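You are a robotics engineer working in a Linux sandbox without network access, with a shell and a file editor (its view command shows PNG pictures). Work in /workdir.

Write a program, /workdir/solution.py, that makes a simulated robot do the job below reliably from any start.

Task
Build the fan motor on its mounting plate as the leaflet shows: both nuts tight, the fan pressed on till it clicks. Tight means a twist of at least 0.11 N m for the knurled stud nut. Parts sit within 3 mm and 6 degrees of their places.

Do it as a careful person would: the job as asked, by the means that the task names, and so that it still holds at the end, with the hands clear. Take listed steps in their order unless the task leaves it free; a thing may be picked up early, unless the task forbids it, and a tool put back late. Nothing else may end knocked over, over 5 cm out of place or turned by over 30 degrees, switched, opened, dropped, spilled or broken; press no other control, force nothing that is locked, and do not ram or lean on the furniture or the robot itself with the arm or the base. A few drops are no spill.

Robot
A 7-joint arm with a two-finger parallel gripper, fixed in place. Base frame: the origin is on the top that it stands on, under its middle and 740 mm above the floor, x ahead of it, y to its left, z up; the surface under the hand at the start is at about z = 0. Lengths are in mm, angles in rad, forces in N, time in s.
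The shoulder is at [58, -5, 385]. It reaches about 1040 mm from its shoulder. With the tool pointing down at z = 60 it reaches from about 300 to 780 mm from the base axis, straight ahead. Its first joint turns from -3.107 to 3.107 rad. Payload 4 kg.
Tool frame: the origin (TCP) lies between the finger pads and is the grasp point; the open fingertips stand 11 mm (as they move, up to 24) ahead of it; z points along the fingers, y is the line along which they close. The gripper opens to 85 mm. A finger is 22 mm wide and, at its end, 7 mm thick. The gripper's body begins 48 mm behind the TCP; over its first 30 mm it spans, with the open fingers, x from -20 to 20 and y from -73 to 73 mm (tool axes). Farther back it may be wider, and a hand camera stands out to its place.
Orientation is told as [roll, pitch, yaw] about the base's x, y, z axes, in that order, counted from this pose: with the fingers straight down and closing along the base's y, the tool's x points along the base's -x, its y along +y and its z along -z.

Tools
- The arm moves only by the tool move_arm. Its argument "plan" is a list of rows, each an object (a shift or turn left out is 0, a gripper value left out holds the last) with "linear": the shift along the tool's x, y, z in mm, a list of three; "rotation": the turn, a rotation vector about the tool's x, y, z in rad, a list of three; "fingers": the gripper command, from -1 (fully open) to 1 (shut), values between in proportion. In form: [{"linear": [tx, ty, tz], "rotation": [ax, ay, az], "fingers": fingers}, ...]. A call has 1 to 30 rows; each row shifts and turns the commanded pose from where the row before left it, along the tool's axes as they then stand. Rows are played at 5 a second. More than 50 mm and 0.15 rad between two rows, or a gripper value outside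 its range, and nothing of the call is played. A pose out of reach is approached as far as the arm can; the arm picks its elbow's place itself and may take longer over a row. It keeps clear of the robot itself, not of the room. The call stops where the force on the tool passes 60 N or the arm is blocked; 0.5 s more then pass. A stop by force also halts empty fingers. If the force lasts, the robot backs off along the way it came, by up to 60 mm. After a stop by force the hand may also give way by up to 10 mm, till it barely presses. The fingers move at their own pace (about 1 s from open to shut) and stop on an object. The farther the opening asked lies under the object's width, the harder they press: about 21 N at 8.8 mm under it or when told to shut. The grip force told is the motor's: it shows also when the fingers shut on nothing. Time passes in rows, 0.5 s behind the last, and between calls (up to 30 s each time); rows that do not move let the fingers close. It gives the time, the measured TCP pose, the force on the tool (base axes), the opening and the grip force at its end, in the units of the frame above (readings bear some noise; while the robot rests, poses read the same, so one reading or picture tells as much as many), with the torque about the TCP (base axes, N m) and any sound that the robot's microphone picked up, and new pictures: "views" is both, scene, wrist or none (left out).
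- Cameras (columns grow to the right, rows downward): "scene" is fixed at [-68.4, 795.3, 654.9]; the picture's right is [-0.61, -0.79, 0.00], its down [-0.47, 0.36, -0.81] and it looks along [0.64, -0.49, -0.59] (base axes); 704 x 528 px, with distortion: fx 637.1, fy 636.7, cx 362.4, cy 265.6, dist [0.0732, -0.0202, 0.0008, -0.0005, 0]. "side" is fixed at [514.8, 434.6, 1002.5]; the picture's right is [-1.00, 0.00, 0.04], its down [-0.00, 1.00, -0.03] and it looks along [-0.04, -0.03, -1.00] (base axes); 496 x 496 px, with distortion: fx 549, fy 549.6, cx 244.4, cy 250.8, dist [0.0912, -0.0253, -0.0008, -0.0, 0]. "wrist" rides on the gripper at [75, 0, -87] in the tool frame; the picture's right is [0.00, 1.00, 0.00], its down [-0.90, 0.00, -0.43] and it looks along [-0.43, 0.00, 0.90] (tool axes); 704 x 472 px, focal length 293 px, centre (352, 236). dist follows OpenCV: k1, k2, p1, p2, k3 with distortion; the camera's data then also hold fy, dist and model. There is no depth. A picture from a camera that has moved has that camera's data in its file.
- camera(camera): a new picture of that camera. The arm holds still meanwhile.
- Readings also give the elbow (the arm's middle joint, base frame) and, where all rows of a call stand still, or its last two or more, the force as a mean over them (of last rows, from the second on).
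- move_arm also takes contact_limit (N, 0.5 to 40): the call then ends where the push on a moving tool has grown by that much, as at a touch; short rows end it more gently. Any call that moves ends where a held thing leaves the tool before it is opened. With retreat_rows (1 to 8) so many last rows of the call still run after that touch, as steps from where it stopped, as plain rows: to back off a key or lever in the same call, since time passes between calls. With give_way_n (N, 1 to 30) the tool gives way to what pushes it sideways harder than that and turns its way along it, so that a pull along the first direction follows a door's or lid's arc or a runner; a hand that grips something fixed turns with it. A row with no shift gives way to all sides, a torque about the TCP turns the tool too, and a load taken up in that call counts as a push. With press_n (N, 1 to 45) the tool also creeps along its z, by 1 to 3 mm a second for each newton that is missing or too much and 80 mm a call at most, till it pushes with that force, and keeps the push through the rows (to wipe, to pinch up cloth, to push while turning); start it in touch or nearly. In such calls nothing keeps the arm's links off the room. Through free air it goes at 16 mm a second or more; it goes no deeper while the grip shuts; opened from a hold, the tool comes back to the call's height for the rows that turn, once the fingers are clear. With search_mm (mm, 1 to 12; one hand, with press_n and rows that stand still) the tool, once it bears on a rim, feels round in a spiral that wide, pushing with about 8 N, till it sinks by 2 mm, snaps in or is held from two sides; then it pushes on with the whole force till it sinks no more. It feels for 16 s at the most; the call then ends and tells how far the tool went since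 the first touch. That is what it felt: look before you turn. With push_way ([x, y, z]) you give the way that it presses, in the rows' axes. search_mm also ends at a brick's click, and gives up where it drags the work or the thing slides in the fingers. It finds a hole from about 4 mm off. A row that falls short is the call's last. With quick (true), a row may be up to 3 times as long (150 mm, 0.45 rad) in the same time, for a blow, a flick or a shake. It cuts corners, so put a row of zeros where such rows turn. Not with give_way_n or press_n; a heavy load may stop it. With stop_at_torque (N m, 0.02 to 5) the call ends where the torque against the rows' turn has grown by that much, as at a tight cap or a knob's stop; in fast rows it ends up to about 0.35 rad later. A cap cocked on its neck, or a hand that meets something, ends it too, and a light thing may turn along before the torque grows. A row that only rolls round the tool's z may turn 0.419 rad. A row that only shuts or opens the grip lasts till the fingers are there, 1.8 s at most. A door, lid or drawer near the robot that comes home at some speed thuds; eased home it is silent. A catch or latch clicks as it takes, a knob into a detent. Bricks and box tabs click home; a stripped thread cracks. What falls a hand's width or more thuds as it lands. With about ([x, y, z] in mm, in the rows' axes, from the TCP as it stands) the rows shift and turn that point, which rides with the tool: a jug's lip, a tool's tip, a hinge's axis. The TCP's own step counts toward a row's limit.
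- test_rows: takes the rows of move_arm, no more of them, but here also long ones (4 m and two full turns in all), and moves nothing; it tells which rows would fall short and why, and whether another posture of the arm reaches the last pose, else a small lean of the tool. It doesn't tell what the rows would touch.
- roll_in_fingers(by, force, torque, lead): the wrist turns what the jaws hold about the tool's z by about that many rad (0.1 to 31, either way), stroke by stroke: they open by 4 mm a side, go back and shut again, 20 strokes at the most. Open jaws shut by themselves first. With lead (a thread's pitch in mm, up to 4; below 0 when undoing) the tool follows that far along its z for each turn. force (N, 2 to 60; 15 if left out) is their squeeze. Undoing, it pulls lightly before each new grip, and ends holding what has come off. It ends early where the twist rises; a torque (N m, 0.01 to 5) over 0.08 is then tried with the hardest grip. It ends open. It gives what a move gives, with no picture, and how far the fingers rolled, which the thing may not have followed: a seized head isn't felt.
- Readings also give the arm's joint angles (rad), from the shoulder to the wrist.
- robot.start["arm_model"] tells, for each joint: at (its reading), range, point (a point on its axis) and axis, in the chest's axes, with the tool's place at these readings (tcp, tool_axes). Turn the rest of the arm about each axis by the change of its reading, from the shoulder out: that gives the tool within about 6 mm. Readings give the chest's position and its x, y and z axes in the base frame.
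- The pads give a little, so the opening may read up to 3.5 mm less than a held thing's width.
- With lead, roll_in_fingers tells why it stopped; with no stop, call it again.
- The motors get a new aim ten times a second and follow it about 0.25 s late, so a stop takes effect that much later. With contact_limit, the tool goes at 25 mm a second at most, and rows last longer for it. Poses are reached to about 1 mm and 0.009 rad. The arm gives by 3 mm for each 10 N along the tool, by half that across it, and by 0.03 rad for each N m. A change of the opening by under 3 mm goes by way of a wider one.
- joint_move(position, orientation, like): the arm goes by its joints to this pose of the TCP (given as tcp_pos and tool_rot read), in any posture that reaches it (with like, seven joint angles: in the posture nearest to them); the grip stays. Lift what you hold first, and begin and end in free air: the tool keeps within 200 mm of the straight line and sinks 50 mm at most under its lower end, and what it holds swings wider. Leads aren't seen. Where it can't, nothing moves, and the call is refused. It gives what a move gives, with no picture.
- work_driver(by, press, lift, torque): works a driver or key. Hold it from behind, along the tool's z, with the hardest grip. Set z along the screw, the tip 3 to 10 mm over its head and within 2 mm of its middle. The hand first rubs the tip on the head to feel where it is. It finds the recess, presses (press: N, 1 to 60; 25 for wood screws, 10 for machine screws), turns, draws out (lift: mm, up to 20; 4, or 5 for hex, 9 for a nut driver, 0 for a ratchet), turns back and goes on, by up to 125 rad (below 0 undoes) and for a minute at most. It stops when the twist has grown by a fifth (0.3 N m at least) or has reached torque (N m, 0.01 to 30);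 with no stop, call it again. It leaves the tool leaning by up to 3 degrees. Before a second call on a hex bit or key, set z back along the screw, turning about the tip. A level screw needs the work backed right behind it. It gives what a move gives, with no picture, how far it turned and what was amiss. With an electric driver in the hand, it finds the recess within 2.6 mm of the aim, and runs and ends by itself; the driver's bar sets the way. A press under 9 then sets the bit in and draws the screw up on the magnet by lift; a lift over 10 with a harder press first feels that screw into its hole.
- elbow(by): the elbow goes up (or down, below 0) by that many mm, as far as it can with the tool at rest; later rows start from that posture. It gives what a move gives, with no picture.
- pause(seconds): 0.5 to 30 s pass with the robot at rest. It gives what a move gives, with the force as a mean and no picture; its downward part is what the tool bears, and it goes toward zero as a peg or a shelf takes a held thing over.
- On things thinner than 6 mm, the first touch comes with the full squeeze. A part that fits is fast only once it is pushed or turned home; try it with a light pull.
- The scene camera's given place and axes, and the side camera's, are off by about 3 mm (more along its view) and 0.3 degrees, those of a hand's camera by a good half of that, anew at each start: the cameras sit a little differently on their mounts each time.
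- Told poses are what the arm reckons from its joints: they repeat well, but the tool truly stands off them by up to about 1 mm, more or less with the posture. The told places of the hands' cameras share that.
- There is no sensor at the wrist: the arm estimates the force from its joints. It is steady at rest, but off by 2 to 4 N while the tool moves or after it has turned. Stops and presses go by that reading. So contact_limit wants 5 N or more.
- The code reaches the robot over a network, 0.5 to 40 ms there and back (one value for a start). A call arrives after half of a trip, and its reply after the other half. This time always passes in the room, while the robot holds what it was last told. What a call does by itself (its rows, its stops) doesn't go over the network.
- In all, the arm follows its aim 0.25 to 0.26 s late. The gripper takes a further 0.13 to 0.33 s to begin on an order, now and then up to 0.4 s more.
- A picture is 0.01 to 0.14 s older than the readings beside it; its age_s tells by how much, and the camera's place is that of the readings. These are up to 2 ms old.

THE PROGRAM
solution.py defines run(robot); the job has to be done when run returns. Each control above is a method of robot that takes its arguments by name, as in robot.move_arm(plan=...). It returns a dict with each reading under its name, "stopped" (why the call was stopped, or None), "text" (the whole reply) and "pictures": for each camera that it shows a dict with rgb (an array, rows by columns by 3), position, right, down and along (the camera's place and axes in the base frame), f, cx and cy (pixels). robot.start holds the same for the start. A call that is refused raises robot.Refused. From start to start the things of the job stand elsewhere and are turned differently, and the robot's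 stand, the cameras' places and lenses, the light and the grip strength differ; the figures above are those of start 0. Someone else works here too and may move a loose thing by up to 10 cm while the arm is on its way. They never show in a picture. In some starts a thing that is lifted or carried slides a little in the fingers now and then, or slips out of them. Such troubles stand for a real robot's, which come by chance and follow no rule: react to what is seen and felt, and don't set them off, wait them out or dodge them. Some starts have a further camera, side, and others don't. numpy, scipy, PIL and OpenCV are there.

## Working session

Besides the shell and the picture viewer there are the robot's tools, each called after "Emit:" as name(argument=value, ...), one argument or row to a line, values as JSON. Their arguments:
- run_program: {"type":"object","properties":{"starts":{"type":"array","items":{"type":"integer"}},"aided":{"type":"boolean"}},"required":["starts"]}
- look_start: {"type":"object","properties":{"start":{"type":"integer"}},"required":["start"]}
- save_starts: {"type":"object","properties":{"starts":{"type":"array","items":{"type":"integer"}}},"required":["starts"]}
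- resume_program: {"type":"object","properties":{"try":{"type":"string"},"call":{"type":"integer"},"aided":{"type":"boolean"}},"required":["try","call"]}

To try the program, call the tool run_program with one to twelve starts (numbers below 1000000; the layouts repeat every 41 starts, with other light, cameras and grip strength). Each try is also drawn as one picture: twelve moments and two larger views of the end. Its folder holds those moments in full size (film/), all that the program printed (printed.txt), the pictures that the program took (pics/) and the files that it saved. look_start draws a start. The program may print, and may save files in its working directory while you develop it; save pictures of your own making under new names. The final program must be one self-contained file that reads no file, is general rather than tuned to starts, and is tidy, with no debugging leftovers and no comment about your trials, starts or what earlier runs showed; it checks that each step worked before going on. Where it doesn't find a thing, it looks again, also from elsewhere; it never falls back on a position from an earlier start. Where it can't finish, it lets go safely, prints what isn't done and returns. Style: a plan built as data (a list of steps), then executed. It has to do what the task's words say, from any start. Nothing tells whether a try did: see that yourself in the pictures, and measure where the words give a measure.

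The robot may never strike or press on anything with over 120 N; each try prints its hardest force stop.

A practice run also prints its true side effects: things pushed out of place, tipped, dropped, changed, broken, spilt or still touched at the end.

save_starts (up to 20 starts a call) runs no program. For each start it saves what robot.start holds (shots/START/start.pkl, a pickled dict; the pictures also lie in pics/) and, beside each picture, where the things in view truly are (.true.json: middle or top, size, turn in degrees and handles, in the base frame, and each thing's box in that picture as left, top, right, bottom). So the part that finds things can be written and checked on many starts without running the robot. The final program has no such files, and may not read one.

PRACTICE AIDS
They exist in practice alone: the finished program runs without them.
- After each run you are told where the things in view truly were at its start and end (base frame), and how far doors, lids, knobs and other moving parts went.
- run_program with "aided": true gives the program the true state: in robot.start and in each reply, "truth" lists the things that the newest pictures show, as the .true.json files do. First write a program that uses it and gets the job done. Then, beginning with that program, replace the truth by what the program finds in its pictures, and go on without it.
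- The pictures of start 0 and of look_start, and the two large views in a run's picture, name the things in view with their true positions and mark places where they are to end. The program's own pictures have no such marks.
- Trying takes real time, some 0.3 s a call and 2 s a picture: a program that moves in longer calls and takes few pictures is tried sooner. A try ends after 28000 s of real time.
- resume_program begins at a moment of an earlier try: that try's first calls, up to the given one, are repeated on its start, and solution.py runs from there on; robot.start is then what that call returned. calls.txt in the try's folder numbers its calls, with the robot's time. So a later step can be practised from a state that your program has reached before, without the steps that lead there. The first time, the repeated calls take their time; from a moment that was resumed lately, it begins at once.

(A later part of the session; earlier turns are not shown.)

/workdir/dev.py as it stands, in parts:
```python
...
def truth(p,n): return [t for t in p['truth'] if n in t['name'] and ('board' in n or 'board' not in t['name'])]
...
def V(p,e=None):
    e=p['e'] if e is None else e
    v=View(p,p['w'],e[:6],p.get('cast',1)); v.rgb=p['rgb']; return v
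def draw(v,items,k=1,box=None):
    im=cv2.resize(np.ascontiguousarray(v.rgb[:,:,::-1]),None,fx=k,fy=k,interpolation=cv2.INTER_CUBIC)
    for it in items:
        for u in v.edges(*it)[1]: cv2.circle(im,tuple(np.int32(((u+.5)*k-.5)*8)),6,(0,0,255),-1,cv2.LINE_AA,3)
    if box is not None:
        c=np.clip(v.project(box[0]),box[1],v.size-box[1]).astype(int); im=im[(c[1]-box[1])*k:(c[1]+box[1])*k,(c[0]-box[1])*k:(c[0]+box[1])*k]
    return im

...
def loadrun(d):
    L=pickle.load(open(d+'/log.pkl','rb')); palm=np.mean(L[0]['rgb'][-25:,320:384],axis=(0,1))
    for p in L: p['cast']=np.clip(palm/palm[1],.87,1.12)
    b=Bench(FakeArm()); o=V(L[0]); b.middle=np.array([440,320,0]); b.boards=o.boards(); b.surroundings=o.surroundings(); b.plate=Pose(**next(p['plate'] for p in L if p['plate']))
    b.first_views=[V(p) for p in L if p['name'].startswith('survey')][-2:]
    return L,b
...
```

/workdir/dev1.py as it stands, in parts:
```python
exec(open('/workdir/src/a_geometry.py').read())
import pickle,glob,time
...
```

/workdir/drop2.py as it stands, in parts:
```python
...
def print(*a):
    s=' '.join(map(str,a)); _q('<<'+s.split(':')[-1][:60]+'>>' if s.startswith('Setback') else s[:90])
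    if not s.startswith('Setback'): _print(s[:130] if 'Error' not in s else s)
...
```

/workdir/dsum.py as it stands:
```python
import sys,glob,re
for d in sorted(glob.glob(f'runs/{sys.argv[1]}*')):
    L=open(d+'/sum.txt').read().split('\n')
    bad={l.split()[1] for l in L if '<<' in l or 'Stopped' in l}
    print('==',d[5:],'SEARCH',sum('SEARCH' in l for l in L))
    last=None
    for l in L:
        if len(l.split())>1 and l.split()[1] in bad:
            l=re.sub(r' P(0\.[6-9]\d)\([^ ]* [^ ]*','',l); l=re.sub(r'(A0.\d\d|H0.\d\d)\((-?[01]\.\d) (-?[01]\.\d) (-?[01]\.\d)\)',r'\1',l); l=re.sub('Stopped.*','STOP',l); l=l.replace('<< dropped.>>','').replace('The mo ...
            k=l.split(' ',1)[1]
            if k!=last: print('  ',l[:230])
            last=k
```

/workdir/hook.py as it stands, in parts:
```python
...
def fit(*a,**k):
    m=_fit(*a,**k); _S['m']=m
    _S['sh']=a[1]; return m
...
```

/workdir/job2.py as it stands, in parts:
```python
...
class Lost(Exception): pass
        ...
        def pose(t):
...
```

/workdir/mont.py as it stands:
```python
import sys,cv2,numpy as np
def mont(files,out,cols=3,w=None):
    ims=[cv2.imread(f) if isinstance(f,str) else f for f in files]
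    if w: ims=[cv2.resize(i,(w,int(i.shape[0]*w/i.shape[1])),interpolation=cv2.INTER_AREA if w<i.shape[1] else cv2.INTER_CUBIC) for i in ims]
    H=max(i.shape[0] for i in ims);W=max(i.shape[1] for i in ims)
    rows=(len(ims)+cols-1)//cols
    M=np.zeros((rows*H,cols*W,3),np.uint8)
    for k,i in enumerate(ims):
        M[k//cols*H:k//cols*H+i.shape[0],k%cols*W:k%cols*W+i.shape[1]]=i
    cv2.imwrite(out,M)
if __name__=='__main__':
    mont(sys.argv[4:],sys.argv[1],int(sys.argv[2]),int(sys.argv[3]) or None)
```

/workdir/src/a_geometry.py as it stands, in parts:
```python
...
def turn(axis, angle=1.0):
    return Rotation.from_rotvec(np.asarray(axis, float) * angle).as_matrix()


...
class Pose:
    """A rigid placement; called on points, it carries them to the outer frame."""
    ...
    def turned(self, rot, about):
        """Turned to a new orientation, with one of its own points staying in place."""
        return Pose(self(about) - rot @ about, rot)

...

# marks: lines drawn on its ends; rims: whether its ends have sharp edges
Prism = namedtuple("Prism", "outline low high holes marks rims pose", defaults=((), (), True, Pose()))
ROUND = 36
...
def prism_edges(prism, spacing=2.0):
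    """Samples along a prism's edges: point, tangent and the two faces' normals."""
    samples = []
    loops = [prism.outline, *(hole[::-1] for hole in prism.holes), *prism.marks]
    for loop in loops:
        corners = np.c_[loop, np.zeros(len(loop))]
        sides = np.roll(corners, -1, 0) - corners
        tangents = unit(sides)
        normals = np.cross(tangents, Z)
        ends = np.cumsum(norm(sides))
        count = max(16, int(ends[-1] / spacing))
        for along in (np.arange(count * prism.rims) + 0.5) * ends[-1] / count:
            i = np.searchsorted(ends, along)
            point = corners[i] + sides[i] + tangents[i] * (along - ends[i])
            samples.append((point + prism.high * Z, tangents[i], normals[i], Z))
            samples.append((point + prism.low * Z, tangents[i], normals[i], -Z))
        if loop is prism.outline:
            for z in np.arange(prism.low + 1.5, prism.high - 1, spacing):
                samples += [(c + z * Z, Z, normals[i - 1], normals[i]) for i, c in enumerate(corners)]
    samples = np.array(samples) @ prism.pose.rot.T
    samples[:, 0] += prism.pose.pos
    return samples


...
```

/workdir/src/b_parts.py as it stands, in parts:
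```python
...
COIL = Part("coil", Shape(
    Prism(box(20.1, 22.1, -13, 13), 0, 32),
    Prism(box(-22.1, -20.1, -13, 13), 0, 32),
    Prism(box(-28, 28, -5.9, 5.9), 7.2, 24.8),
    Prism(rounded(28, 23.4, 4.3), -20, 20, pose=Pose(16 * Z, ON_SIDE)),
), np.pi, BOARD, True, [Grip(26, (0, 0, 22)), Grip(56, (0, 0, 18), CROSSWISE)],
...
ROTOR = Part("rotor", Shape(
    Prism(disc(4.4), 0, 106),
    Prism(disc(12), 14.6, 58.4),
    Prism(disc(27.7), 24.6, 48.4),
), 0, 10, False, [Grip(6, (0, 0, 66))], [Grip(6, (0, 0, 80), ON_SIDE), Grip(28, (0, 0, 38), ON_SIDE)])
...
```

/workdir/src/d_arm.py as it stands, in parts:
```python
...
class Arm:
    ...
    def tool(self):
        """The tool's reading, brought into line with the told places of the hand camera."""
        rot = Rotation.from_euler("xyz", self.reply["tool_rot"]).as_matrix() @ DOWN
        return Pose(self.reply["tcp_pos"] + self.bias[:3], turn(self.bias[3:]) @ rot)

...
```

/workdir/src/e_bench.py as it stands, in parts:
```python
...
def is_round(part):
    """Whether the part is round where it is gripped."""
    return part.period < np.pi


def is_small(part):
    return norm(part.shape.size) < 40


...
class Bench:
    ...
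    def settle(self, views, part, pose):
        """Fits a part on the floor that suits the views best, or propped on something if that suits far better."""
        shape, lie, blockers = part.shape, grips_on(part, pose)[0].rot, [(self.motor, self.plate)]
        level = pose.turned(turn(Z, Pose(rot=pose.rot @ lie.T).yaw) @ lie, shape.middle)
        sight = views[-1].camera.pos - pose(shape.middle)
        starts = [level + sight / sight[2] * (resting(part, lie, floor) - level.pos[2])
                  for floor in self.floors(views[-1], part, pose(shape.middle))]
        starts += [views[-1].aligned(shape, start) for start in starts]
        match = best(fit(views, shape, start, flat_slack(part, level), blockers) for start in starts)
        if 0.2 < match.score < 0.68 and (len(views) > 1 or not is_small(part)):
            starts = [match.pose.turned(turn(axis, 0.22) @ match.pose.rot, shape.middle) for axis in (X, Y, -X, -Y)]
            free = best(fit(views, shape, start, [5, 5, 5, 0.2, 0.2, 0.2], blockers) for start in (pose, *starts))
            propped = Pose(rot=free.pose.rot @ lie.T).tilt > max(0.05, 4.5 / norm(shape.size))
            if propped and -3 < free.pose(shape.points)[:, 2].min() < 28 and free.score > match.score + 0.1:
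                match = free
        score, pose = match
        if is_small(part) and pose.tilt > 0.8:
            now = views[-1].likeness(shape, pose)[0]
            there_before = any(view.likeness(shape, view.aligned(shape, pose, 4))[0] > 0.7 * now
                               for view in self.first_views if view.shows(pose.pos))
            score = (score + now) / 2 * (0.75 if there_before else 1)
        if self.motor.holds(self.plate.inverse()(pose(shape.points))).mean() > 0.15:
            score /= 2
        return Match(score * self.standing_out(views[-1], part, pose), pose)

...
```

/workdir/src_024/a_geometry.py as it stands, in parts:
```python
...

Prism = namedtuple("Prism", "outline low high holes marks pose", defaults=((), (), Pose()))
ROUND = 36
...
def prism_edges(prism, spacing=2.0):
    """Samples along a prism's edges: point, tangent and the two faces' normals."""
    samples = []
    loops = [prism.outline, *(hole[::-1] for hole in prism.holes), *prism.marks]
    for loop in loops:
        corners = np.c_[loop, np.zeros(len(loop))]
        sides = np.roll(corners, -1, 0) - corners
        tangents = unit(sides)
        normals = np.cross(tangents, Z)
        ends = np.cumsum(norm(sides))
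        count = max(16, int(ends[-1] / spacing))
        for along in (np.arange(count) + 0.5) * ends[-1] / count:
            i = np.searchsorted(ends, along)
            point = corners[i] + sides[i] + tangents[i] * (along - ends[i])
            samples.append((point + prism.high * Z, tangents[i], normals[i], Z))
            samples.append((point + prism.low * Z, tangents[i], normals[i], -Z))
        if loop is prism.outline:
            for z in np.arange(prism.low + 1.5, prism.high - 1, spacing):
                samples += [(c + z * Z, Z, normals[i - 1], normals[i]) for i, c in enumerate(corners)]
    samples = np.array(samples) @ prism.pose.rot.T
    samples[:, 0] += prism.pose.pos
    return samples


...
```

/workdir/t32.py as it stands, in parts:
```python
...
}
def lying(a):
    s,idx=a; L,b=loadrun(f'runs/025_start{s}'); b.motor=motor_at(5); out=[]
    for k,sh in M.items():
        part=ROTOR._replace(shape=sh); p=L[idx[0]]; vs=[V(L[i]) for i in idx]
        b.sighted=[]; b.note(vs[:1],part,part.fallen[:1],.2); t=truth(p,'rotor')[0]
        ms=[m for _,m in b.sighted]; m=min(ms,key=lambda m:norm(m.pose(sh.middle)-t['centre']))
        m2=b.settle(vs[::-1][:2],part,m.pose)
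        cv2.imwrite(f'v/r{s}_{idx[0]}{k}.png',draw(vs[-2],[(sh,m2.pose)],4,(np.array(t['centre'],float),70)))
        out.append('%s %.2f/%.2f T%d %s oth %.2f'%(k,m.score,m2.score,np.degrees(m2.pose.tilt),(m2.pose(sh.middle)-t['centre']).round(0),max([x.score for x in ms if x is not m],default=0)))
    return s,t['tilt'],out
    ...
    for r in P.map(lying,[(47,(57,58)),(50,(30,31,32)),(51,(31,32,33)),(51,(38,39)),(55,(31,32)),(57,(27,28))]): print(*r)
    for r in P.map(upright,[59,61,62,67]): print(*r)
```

View /workdir/v/a.png

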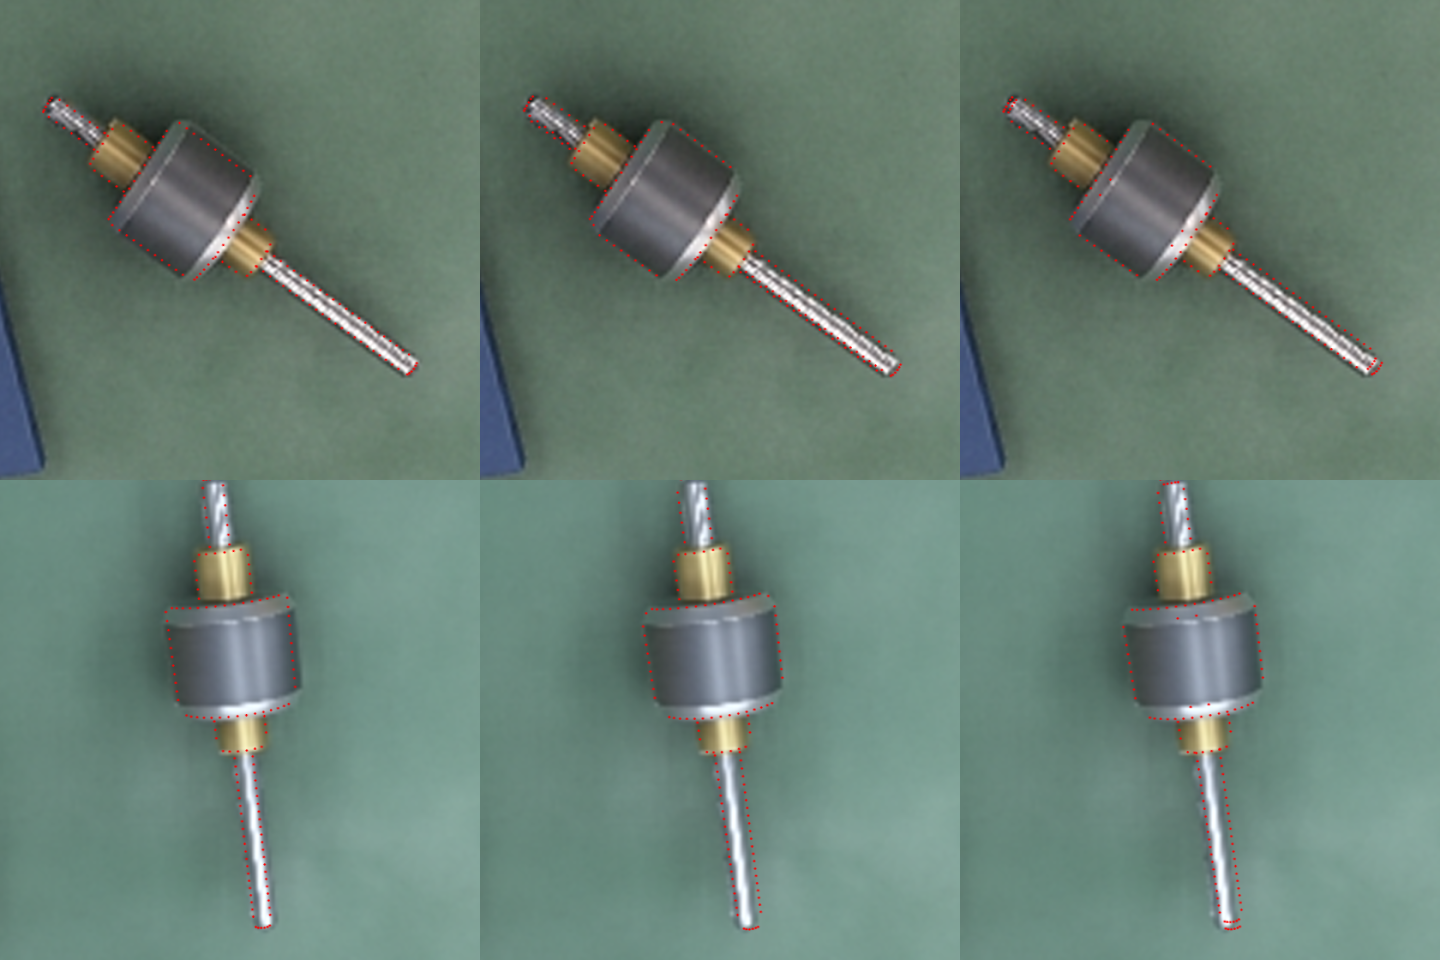

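```bash
cd /workdir && python3 - <<'E'
p='src/a_geometry.py'; s=open(p).read()
s=s.replace('''# marks: lines drawn on its ends; rims: whether its ends have sharp edges
Prism = namedtuple("Prism", "outline low high holes marks rims pose", defaults=((), (), True, Pose()))''','''Prism = namedtuple("Prism", "outline low high holes marks pose", defaults=((), (), Pose()))''')
s=s.replace("np.arange(count * prism.rims)","np.arange(count)")
open(p,'w').write(s)
p='src/e_bench.py'; s=open(p).read()
s=s.replace("if is_small(part) and pose.tilt > 0.8:","if is_round(part) and pose.tilt > 0.8:")
open(p,'w').write(s)
p='t32.py'; s=open(p).read()
a=s.index(" 'e':"); b=s.index("}\ndef lying")
s=s[:a]+s[b:]
s=s.replace("    for r in P.map(upright","    #for r in P.map(upright")
open(p,'w').write(s)
E
time python3 t32.py; awk '/===== 5rotor/{n++} n==2' runs/025_start55/trace.txt | cut -c1-230 | sed 's/e \[[^]]*\]//; s/F \(\[[^]]*\]\) \[[^]]*\]/F \1/' | head -50
```

```text
47 90 ['old 0.56/0.51 T89 [-0. -1. -1.] oth 0.26']
50 82 ['old 0.53/0.39 T89 [-2. -0.  8.] oth 0.30']
51 82 ['old 0.54/0.43 T84 [ 0. -0.  1.] oth 0.21']
51 90 ['old 0.51/0.48 T89 [ 0. -1. -1.] oth 0.00']
55 90 ['old 0.55/0.54 T89 [-0.  0.  1.] oth 0.00']
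57 96 ['old 0.56/0.56 T97 [-2.  1.  3.] oth 0.32']
===== 5rotor_mount
195 298.3 5  [262.0, 379.9, 199.1] [-0.001, -0.004, -0.002]  F [0.0, -2.6, -3.1] w 85.1 0.1 el 734 [-0.4  0.3  0.8  1.7] 
196 pic 5rotor_mount#29
NOTE rotor []
197 309.7 4  [240.3, 339.8, 199.9] [0.0, -0.004, -0.002]  F [1.4, -1.5, -1.7] w 85.1 0.1 el 751 [-0.4  0.3  0.7  1.7] 
198 pic 5rotor_mount#30
NOTE rotor [(0.53, array([202.7, 401.2,  21.5]), 90)]
199 318.4 4  [262.6, 365.5, 164.3] [0.0, -0.002, -0.002]  F [-0.6, 0.1, -3.0] w 85.1 0.1 el 722 [-0.4  0.4  0.6  1.7] 
200 pic 5rotor_mount#31
201 319.8 3  [263.0, 445.9, 164.5] [-0.003, -0.002, -0.002]  F [0.3, -1.7, -3.2] w 85.1 0.1 el 692 [-0.4  0.4  0.8  1.7] 
202 pic 5rotor_mount#32
204 324.3 15  [271.1, 340.3, 165.0] [-0.002, 0.899, -0.698]  F [1.3, 1.4, -1.2] w 15.6 0.1 el 588 [-0.8 -0.2  0.7  2.1] 
205 326.2 0 {'by': 200} [270.6, 339.8, 165.0] [0.0, 0.899, -0.697]  F [-0.6, 0.7, -2.1] w 15.6 0.1 el 644 [-0.3 -0.8  0.9  2.6] ['out of reach, approached as far as the arm can: row 1']
206 327.7 5  [271.4, 340.2, 69.5] [-0.002, 0.899, -0.698]  F [1.7, 1.1, -3.6] w 15.6 0.2 el 561 [-0.3 -0.8  0.8  2.8] 
207 pic 5rotor_mount#33
209 330.4 4  [271.3, 340.1, 69.8] [-0.002, 0.897, -0.698]  F [1.9, 1.5, -4.0] w 15.6 0.1 el 562 [-0.3 -0.8  0.8  2.8] 
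210 332.1 6 {'contact_limit': 10} [270.8, 340.5, 42.3] [0.0, 0.899, -0.696]  F [-1.3, -0.8, 1.6] w 15.6 0.1 el 534 [-0.3 -0.8  0.8  2.8] 
211 333.4 1  [270.9, 340.5, 42.3] [0.0, 0.899, -0.696]  F [-1.8, -0.7, 0.9] w 5.9 28.1 el 534 [-0.3 -0.8  0.8  2.8] 
212 334.9 5  [271.3, 339.7, 67.4] [0.002, 0.901, -0.696]  F [-2.8, 0.1, -1.7] w 5.9 28.5 el 559 [-0.3 -0.8  0.8  2.8] 
213 336.6 6  [270.3, 339.4, 232.8] [0.0, 0.901, -0.696]  F [-1.1, 0.3, -1.2] w 5.9 27.6 el 693 [-0.3 -0.7  1.1  2.5] 
215 342.3 21  [420.7, 303.6, 231.5] [0.003, -0.669, -0.002]  F [0.1, -0.8, -0.1] w 5.9 27.8 el 728 [0.8 0.8 0.2 1.3] 
216 344.4 0 {'by': 200} [421.7, 303.3, 231.2] [0.003, -0.67, -0.003]  F [-1.0, -2.4, 0.9] w 5.9 27.8 el 751 [0.3 1.3 0.4 0.9] ['out of reach, approached as far as the arm can: row 1']
217 345.6 3  [420.5, 302.8, 208.9] [-0.003, -0.674, 0.002]  F [-1.2, -2.7, 1.9] w 5.9 27.3 el 736 [0.3 1.5 0.4 0.7] 
218 pic 5rotor_mount#34
219 347.0 3  [421.1, 302.8, 204.5] [-0.003, -0.674, 0.002]  F [-1.6, -3.2, 1.8] w 5.9 28.6 el 734 [0.3 1.5 0.4 0.7] 
220 348.1 3  [420.3, 303.4, 201.9] [-0.001, -0.674, 0.0]  F [-0.1, -3.1, 1.0] w 5.9 28.1 el 733 [0.3 1.5 0.4 0.6] 
221 351.6 17 {'contact_limit': 10} [420.9, 304.1, 155.7] [0.002, -0.677, -0.012]  F [-2.0, 2.0, 1.9] w 5.9 28.0 el 698 [0.3 1.8 0.4 0.3] ["stopped in row 14: the force on the tool changed by
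222 353.1 10 {'contact_limit': 10} [420.8, 304.1, 155.5] [0.004, -0.679, -0.007]  F [-0.7, -1.9, -1.8] w 5.9 28.3 el 699 [0.3 1.8 0.4 0.3] ["stopped in row 5: the force on the tool changed by 
223 359.0 27  [419.4, 305.3, 135.2] [0.007, -0.684, -0.01]  F [-7.1, -3.6, 14.6] w 5.9 28.2 el 683 [0.2 1.9 0.5 0.2] 
224 359.7 1  [419.9, 305.1, 135.5] [0.007, -0.677, -0.009]  F [-3.9, -2.2, 5.8] w 5.9 28.6 el 684 [0.2 1.9 0.5 0.2] 
225 375.3 3 {'press_n': 8, 'search_mm': 3, 'push_way': [0.622582875120689, 7.37925720804351e-10, 0.782553872654435]} [410.7, 302.8, 122.4] [-0.012, -0.7, -0.063]  F [-0.1, -2.6, -0.9] w 5.9 
226 376.4 2 {'contact_limit': 10} [411.4, 300.8, 122.8] [-0.009, -0.689, -0.04]  F [-0.6, -1.4, -0.2] w 5.9 28.1 el 671 [0.2 1.8 0.5 0.1] ["stopped in row 2: the force on the tool changed by 
227 377.5 4 {'contact_limit': 10} [411.3, 300.3, 122.9] [-0.005, -0.688, -0.028]  F [-1.5, -1.7, 2.3] w 5.9 27.8 el 672 [0.2 1.9 0.5 0.1] ["stopped in row 3: the force on the tool changed by 
228 379.2 17 {'contact_limit': 10} [411.1, 300.1, 123.1] [-0.002, -0.682, -0.019]  F [0.3, -2.6, 1.6] w 5.9 27.4 el 673 [0.2 1.9 0.5 0.1] ["stopped in row 6: the force on the tool changed by
229 379.9 1  [411.1, 300.2, 123.1] [-0.003, -0.681, -0.018]  F [0.3, -4.1, 1.8] w 5.9 27.9 el 673 [0.2 1.9 0.5 0.1] 
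230 381.9 1  [411.1, 300.2, 123.0] [-0.005, -0.682, -0.019]  F [1.2, -0.9, -0.4] w 10.8 0.0 el 672 [0.2 1.9 0.5 0.1] 
231 383.0 3  [410.6, 302.3, 142.6] [0.003, -0.675, -0.014]  F [1.4, -0.1, 0.8] w 10.8 0.1 el 691 [0.2 1.8 0.5 0.2] 
232 384.1 3  [411.3, 302.4, 164.5] [0.002, -0.675, -0.014]  F [1.0, -1.3, 0.8] w 10.8 0.1 el 708 [0.2 1.7 0.5 0.4] 
233 387.1 10  [439.2, 305.5, 164.6] [0.004, 0.007, 0.008]  F [1.4, 1.2, -0.4] w 85.1 0.0 el 676 [-0.6  0.6  0.9  2. ] 
234 388.7 0 {'by': 200} [439.2, 305.4, 164.7] [0.002, 0.007, 0.008]  F [2.3, 2.6, -2.0] w 85.1 0.1 el 700 [-0.2  0.2  0.8  2.3] ['out of reach, approached as far as the arm can: row 1']
235 pic 5rotor_mount#35
236 389.6 1  [439.2, 305.5, 164.6] [0.002, 0.007, 0.008]  F [2.6, 2.5, -1.9] w 85.1 0.1 el 700 [-0.2  0.2  0.8  2.3] 
237 390.3 1  [439.2, 305.5, 164.6] [0.002, 0.007, 0.008]  F [2.4, 2.4, -1.8] w 85.1 0.0 el 700 [-0.2  0.2  0.8  2.3] 
238 391.4 3  [439.3, 305.3, 184.7] [0.004, 0.005, 0.009]  F [1.1, 3.0, -0.9] w 85.1 0.0 el 710 [-0.2  0.2  0.8  2.3] 
real	0m24.274s
user	0m44.577s
sys	0m0.379s
```

```bash
cd /workdir && cat > t33.py <<'E'
from dev import *
L,b=loadrun('runs/025_start55'); p=L[34]; v=V(p); held=Pose(**p['held']); t=truth(p,'rotor')[0]; print(t)
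pose=v.tool@held; sh=ROTOR.shape; g=np.array(ROTOR.fallen[0].point,float)
R=[]
for a in np.arange(-.1,.61,.05):
  for sl in (-5,0,5):
    st=pose.turned(turn(v.tool.rot[:,1],-a)@pose.rot,g)+sl*Z
    m=fit([v],sh,st,[2,1,3,0,.04,0],heading=v.tool.yaw,reach=4); R.append((m,a,sl))
R.sort(key=lambda r:-r[0].score)
for m,a,sl in R[:10]: print('%.2f %d %.2f T%.1f'%(a,sl,m.score,np.degrees(m.pose.tilt)),m.pose(sh.middle)-t['centre'],m.pose(g)-pose(g))
cv2.imwrite('v/a.png',draw(v,[(sh,R[0][0].pose)],4,(np.array(t['centre'],float),100)))
E
python3 t33.py
```

```text
{'name': 'rotor', 'centre': [447.0, 303.0, 171.0], 'size': [30.0, 30.0, 106.0], 'yaw': -103.0, 'tilt': 15, 'foot_top_z': [116.0, 227.0]}
0.25 0 0.91 T14.0 [ 0.65 -0.05  0.92] [ 1.71 -0.28  0.07]
0.20 0 0.84 T11.4 [ 1.22 -0.05  0.31] [ 3.44 -0.28 -0.29]
0.35 0 0.75 T20.4 [0.69 0.   1.51] [-1.13 -0.23 -0.24]
0.40 0 0.71 T22.8 [-0.51  0.06  2.5 ] [-3.39 -0.18  0.33]
0.30 0 0.67 T16.6 [ 0.63 -0.04  1.2 ] [ 0.49 -0.27  0.02]
0.15 0 0.65 T7.7 [ 1.58 -0.07 -0.39] [ 5.56 -0.3  -0.69]
0.10 0 0.57 T7.4 [-6.13 -0.1  -0.16] [-2.03 -0.33 -0.43]
0.00 0 0.56 T0.7 [-7.76  0.32 -0.29] [-0.47  0.1  -0.35]
-0.05 0 0.54 T2.5 [-8.63  0.37 -0.37] [ 0.12  0.14 -0.45]
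0.45 0 0.52 T25.1 [-1.56  0.06  3.48] [-5.44 -0.18  0.88]
```

View /workdir/v/a.png

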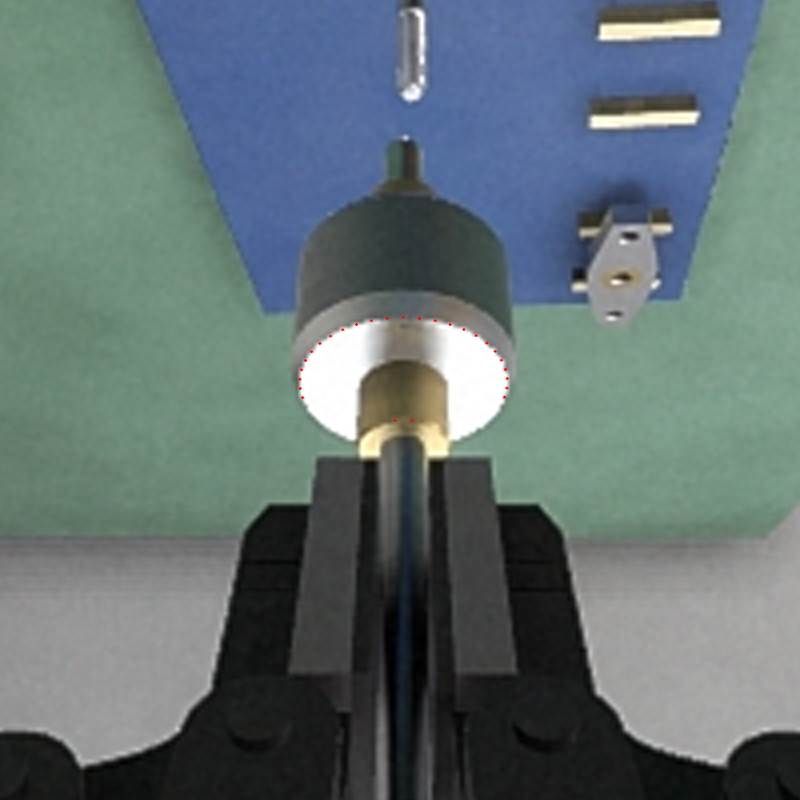

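```bash
cd /workdir && cat > t34.py <<'E'
from dev import *
ims=[]
for s in (47,49,52,56,53):
    L,b=loadrun(f'runs/025_start{s}')
    I=[i for i,p in enumerate(L) if p['name'].startswith('4coil') and 24<p['w']<28 and p['tcp'][2]<200]
    i=I[-1]; p=L[i]; v=V(p); t=truth(p,'coil')[0]; est=v.tool@Pose(**p['held'])
    print(s,i,p['w'],t['centre'],t['yaw'],t.get('tilt'),'est',est(COIL.shape.middle),np.degrees(est.yaw).round(1),'next',[(t['centre'],t['yaw'],t.get('tilt')) for t in truth(L[i+1],'coil')])
    if s in (47,52,56): ims.append(cv2.resize(draw(v,[(COIL.shape,est)],2,(np.array(t['centre'],float),110)),(440,440)))
    if s==52: q=L[i+1]; x=cv2.resize(draw(V(q),[],4,(np.array(truth(q,'coil')[0]['centre'],float),70)),(440,440))
cv2.imwrite('v/a.png',np.hstack(ims+[x]))
E
python3 t34.py; for s in 47 52; do grep -B6 -A6 search_mm runs/025_start$s/trace.txt | cut -c1-330 | sed "s/e \[[^]]*\]//; s/F \(\[[^]]*\]\) \[[^]]*\]/F \1/; s/'push_way': \[[^]]*\]//; s/el [0-9]* \[[^]]*\]//; s/: the force.*//"; done
```

```text
47 48 26.0 [440.0, 345.0, 133.0] 0.0 180 est [440.51 344.69 133.47] 179.7 next [([441.0, 346.0, 57.0], 0.0, 180)]
49 33 25.9 [440.0, 346.0, 134.0] 0.0 180 est [440.91 345.4  133.9 ] 179.6 next [([441.0, 346.0, 57.0], 0.0, 180)]
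52 40 26.0 [490.0, 345.0, 134.0] 0.0 180 est [489.99 345.12 134.16] 179.9 next [([490.0, 346.0, 70.0], 0.0, 170)]
56 36 26.0 [440.0, 346.0, 134.0] 0.0 180 est [441.51 347.26 134.05] 179.6 next [([440.0, 346.0, 57.0], 0.0, 180)]
53 32 26.0 [440.0, 346.0, 134.0] 180.0 0 est [440.45 347.07 134.06] 179.9 next [([440.0, 346.0, 57.0], -180.0, 0)]
290 pic 4coil_mount#48
291 448.3 3  [440.9, 345.0, 154.4] [0.0, 0.002, -0.006]  F [1.0, -0.1, 1.5] w 26.0 31.1  
292 449.4 3  [441.2, 345.5, 151.4] [0.0, 0.002, -0.006]  F [0.2, -0.2, 0.9] w 26.0 30.5  
293 452.6 13 {'contact_limit': 10} [440.8, 346.1, 103.2] [0.0, 0.002, -0.006]  F [0.4, 0.5, -1.3] w 26.0 30.7  
294 454.5 7  [441.2, 345.9, 100.8] [-0.002, 0.009, -0.004]  F [-1.1, -0.2, 8.2] w 26.0 30.4  
295 455.2 1  [440.9, 345.6, 101.1] [0.0, 0.003, -0.005]  F [0.1, 1.3, -1.1] w 26.0 30.9  
296 460.3 3 {'press_n': 8, 'search_mm': 3, } [441.7, 346.2, 83.9] [-0.016, 0.002, -0.007]  F [0.0, -0.1, -2.6] w 26.0 30.9  ['the tool went since the first touch: [0.5, 0.5, -16.9]',
297 462.1 7 {'contact_limit': 10} [441.6, 346.1, 84.1] [-0.007, -0.002, -0.005]  F [0.3, -0.2, -2.3] w 26.0 30.7  ["stopped in row 6
298 462.8 1  [441.6, 345.9, 84.1] [-0.007, 0.0, -0.007]  F [0.1, 0.1, -2.2] w 26.0 30.7  
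299 463.9 1  [441.8, 346.6, 84.3] [-0.005, -0.002, 0.001]  F [0.3, 1.0, 0.6] w 31.2 0.1  
300 465.1 3  [441.5, 345.6, 104.0] [-0.007, 0.0, 0.002]  F [1.1, 0.9, -2.2] w 31.6 0.1  
301 466.2 3  [441.9, 346.1, 165.1] [-0.007, -0.002, 0.003]  F [0.1, 0.1, -1.5] w 31.6 0.0  
===== 5rotor_mount
261 pic 4coil_mount#40
262 415.9 3  [490.3, 345.8, 154.3] [-0.002, 0.004, -0.002]  F [1.3, 0.1, 0.4] w 26.0 25.7  
263 417.1 3  [490.7, 346.1, 151.8] [-0.002, 0.004, -0.002]  F [1.0, 0.2, 0.5] w 26.0 25.1  
264 420.2 13 {'contact_limit': 10} [490.1, 345.8, 103.5] [-0.002, 0.004, -0.002]  F [-0.2, 1.6, -2.0] w 26.0 25.3  
265 422.1 7  [490.6, 345.9, 100.6] [-0.002, 0.009, 0.0]  F [-0.9, 0.0, 4.6] w 26.0 24.9  
266 422.8 1  [490.5, 345.9, 100.7] [-0.002, 0.003, -0.002]  F [0.2, 0.9, -2.4] w 26.0 24.5  
267 434.3 3 {'press_n': 8, 'search_mm': 3, } [491.7, 344.8, 94.8] [0.019, 0.011, 0.012]  F [-1.1, 1.4, -3.6] w 26.0 24.8  ['the tool went since the first touch: [1.2, -1.2, -5.8]', 'st
268 435.6 3 {'contact_limit': 10} [491.6, 345.3, 94.4] [0.005, 0.007, 0.011]  F [0.3, 0.0, -3.0] w 26.0 24.4  ["stopped in row 3
269 437.6 17 {'contact_limit': 10} [492.0, 345.5, 94.3] [0.006, 0.007, 0.002]  F [0.6, -0.1, -2.4] w 26.0 24.6  ["stopped in row 7
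270 438.3 1  [491.9, 345.5, 94.3] [0.006, 0.007, 0.002]  F [0.5, -0.1, -2.8] w 26.0 25.0  
271 439.4 1  [491.5, 344.5, 94.5] [0.006, 0.007, 0.002]  F [0.2, 0.0, -0.1] w 31.6 0.1  
272 440.6 3  [491.1, 345.3, 115.0] [0.006, 0.007, 0.002]  F [-0.9, -0.2, -1.0] w 31.6 0.0  
273 441.7 3  [491.8, 345.1, 165.9] [0.005, 0.006, 0.002]  F [0.7, 0.5, -0.5] w 31.6 0.1  
```

View /workdir/v/a.png

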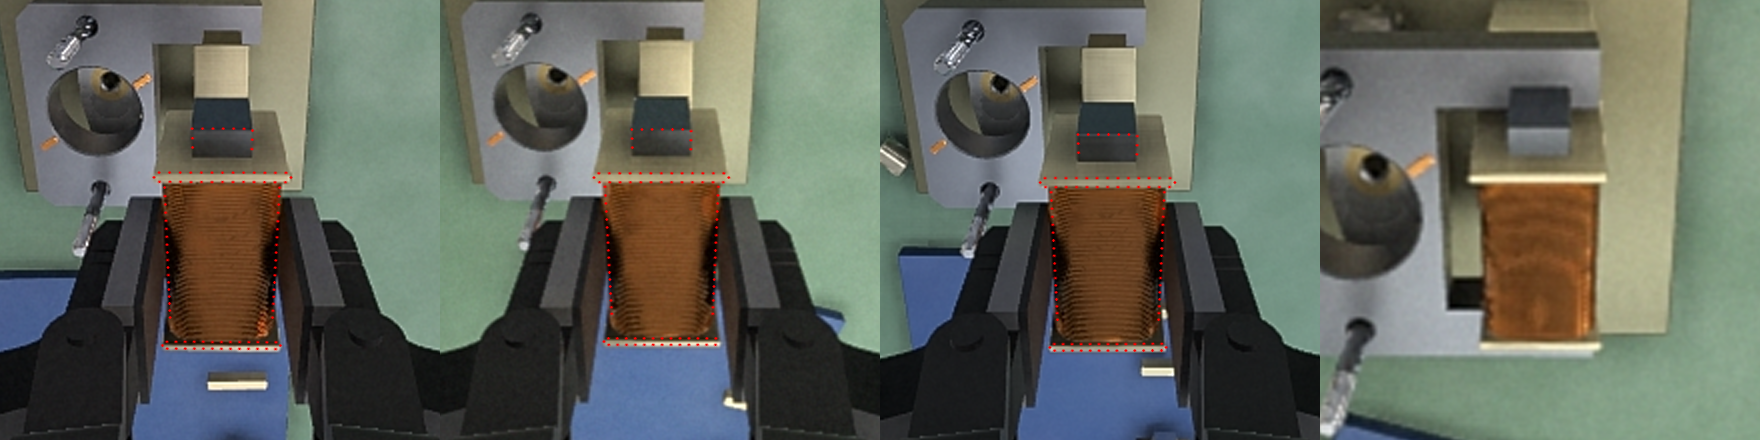

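```bash
cd /workdir && python3 dsum.py 025 | awk '/start58/,0'; awk '$2>160 && $2<226 || /=====/' runs/025_start58/trace.txt | grep -v "pic\|=====" | cut -c1-260 | sed "s/e \[[^]]*\]//; s/F \(\[[^]]*\]\) \[[^]]*\]//; s/'push_way': \[[^]]*\]//; s/: the force.*//; s/, approached.*//" | head -40
```

```text
== 025_start58 SEARCH 1
   88 1spacer A0.79 DROP[468 303 167] 
   110 1spacer S0.47 -0.2 A0.54T89 short1.7 H0.39s0.0 SEARCH F1 
   167 2spacer << the arm was held up on its way.>> << the arm was held up on its way.>> << the arm was held up on its way.>> << the arm was held up on its way.>> << the arm was held up on its way.>> << the arm was held up on its way
   220 2spacer A0.81 H0.91s-0.5 F1 
   370 6spacer A0.78 DROP[460 301 166] 
   391 6spacer S0.21 -0.3 A0.75 H0.81s-1.6 F1 
   508 9nut A0.92 H0.87s-0.9 DROP[468 304 135] 
   534 9nut S0.91 -0.0
   536 11nut A0.89 DROP[375 318 166] 
   557 11nut A0.83 H0.87s-0.5 F1 
   595 13fan A0.77 DROP[302 285 179] 
   615 13fan A0.72 H0.74s-0.5 F1 
94 160.4 3 {'press_n': 8, 'search_mm': 3, } [488.4, 300.6, 52.7] [-0.005, -0.696, 2.974]   w 12.9 37.6 el 407 [-0.9 -2.7 -
95 162.7 7 {'contact_limit': 10} [488.4, 300.7, 52.6] [0.0, -0.681, 2.969]   w 12.9 38.2 el 411 [-0.9 -2.7 -1.6  2.3] ["stopped in row 7
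96 163.4 1  [488.2, 300.7, 52.9] [-0.002, -0.674, 2.971]   w 12.9 37.6 el 414 [-0.9 -2.7 -1.6  2.3] 
97 164.5 1  [488.1, 300.7, 52.8] [-0.002, -0.674, 2.971]   w 17.7 0.1 el 414 [-0.9 -2.7 -1.6  2.3] 
98 165.6 3  [488.4, 300.2, 72.9] [-0.002, -0.674, 2.971]   w 17.7 0.0 el 427 [-0.9 -2.7 -1.6  2.3] 
99 166.9 4  [487.2, 300.8, 165.2] [-0.003, -0.672, 2.97]   w 17.7 0.1 el 481 [-1.  -2.7 -1.7  2.2] 
100 172.4 30  [406.5, 274.9, 164.2] [0.009, -0.276, -1.34]   w 85.2 0.1 el 392 [-1.8 -1.6 -2.   3.1] ['out of reach
101 173.1 11  [405.4, 273.2, 165.0] [0.01, -0.278, -1.342]   w 85.2 0.0 el 393 [-1.8 -1.6 -2.   3.1] ['out of reach
102 173.9 0 {'by': 200} [405.3, 273.3, 164.9] [0.009, -0.278, -1.342]   w 85.2 0.0 el 393 [-1.8 -1.6 -2.   3.1] ['out of reach
103 175.2 17 {'contact_limit': 20} [402.1, 270.9, 166.1] [0.018, -0.272, -1.326]   w 85.2 0.0 el 395 [-1.8 -1.6 -2.   3.1] ['out of reach
104 175.9 1  [402.1, 271.0, 165.9] [0.016, -0.272, -1.326]   w 85.2 0.2 el 395 [-1.8 -1.6 -2.   3.1] 
105 176.6 1  [402.0, 271.0, 165.9] [0.016, -0.272, -1.326]   w 85.2 0.2 el 395 [-1.8 -1.6 -2.   3.1] 
106 177.8 3  [401.6, 270.6, 185.8] [0.018, -0.272, -1.326]   w 85.2 0.1 el 411 [-1.8 -1.7 -2.1  3.1] 
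107 178.9 8  [400.9, 270.4, 215.6] [0.018, -0.272, -1.326]   w 85.2 0.0 el 441 [-1.8 -1.7 -2.1  3.1] ['out of reach
108 180.2 7 {'contact_limit': 20} [398.8, 270.6, 236.1] [0.018, -0.272, -1.337]   w 85.2 0.0 el 463 [-1.8 -1.8 -2.   3.1] ['out of reach
109 180.9 1  [398.6, 270.6, 235.9] [0.018, -0.27, -1.335]   w 85.2 0.1 el 463 [-1.8 -1.8 -2.   3.1] 
110 181.6 1  [398.6, 270.7, 235.9] [0.018, -0.27, -1.335]   w 85.2 0.1 el 463 [-1.8 -1.8 -2.   3.1] 
111 182.9 3  [396.3, 269.9, 255.2] [0.029, -0.273, -1.339]   w 85.2 0.1 el 479 [-1.8 -1.8 -2.1  3.1] 
112 183.6 5  [396.3, 269.9, 255.1] [0.029, -0.273, -1.339]   w 85.2 0.0 el 479 [-1.8 -1.8 -2.1  3.1] ['out of reach
113 184.8 5 {'contact_limit': 20} [395.5, 269.9, 268.0] [0.028, -0.272, -1.348]   w 85.2 0.0 el 494 [-1.8 -1.8 -2.1  3.1] ['out of reach
114 185.6 1  [395.5, 269.8, 268.0] [0.028, -0.272, -1.348]   w 85.2 0.1 el 494 [-1.8 -1.8 -2.1  3.1] 
115 186.3 1  [395.5, 269.8, 267.9] [0.028, -0.272, -1.348]   w 85.2 0.1 el 494 [-1.8 -1.8 -2.1  3.1] 
116 187.4 3  [393.2, 269.0, 280.2] [0.035, -0.267, -1.349]   w 85.2 0.0 el 504 [-1.8 -1.9 -2.1  3.1] ['out of reach
117 188.1 4  [392.5, 269.2, 289.3] [0.039, -0.267, -1.358]   w 85.2 0.2 el 516 [-1.8 -1.9 -2.1  3.1] ['out of reach
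118 189.0 4 {'contact_limit': 20} [390.4, 269.4, 296.7] [0.039, -0.267, -1.358]   w 85.2 0.1 el 522 [-1.8 -1.9 -2.1  3.1] ['out of reach
119 189.7 1  [390.5, 269.4, 296.6] [0.039, -0.267, -1.358]   w 85.2 0.1 el 522 [-1.8 -1.9 -2.1  3.1] 
120 190.4 1  [390.5, 269.4, 296.6] [0.039, -0.267, -1.358]   w 85.2 0.0 el 522 [-1.8 -1.9 -2.1  3.1] 
121 191.5 3  [388.7, 268.8, 309.9] [0.044, -0.263, -1.369]   w 85.2 0.0 el 531 [-1.8 -1.9 -2.1  3.1] ['out of reach
122 192.2 3  [386.7, 268.0, 319.1] [0.056, -0.264, -1.372]   w 85.2 0.0 el 545 [-1.8 -1.9 -2.1  3.1] ['out of reach
123 193.1 3 {'contact_limit': 20} [384.9, 267.8, 326.5] [0.058, -0.263, -1.381]   w 85.2 0.1 el 551 [-1.8 -1.9 -2.1  3.1] ['out of reach
124 193.8 1  [384.9, 267.8, 326.3] [0.056, -0.265, -1.381]   w 85.2 0.1 el 551 [-1.8 -1.9 -2.1  3.1] 
125 194.5 1  [385.0, 267.9, 326.3] [0.056, -0.265, -1.381]   w 85.2 0.0 el 551 [-1.8 -1.9 -2.1  3.1] 
126 195.4 3  [383.9, 268.4, 332.6] [0.063, -0.258, -1.382]   w 85.2 0.1 el 555 [-1.8 -2.  -2.1  3.1] ['out of reach
127 196.1 3  [382.1, 267.6, 339.5] [0.063, -0.26, -1.389]   w 85.2 0.0 el 565 [-1.8 -2.  -2.   3.1] ['out of reach
128 196.9 3 {'contact_limit': 20} [381.0, 268.1, 344.6] [0.068, -0.255, -1.391]   w 85.2 0.0 el 569 [-1.8 -2.  -2.1  3.1] ['out of reach
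129 197.6 1  [380.9, 268.2, 344.5] [0.068, -0.255, -1.391]   w 85.2 0.1 el 569 [-1.8 -2.  -2.1  3.1] 
130 198.3 1  [380.9, 268.2, 344.5] [0.068, -0.255, -1.391]   w 85.2 0.1 el 569 [-1.8 -2.  -2.1  3.1] 
131 199.2 3  [379.5, 268.0, 351.1] [0.07, -0.255, -1.393]   w 85.2 0.1 el 574 [-1.8 -2.  -2.1  3.1] ['out of reach
132 200.2 3  [377.6, 267.4, 359.6] [0.075, -0.248, -1.401]   w 85.2 0.0 el 579 [-1.8 -2.  -2.1  3.1] ['out of reach
133 201.2 3 {'contact_limit': 20} [376.2, 267.0, 365.6] [0.075, -0.248, -1.401]   w 85.2 0.0 el 587 [-1.8 -2.  -2.1  3.1] ['out of reach
```

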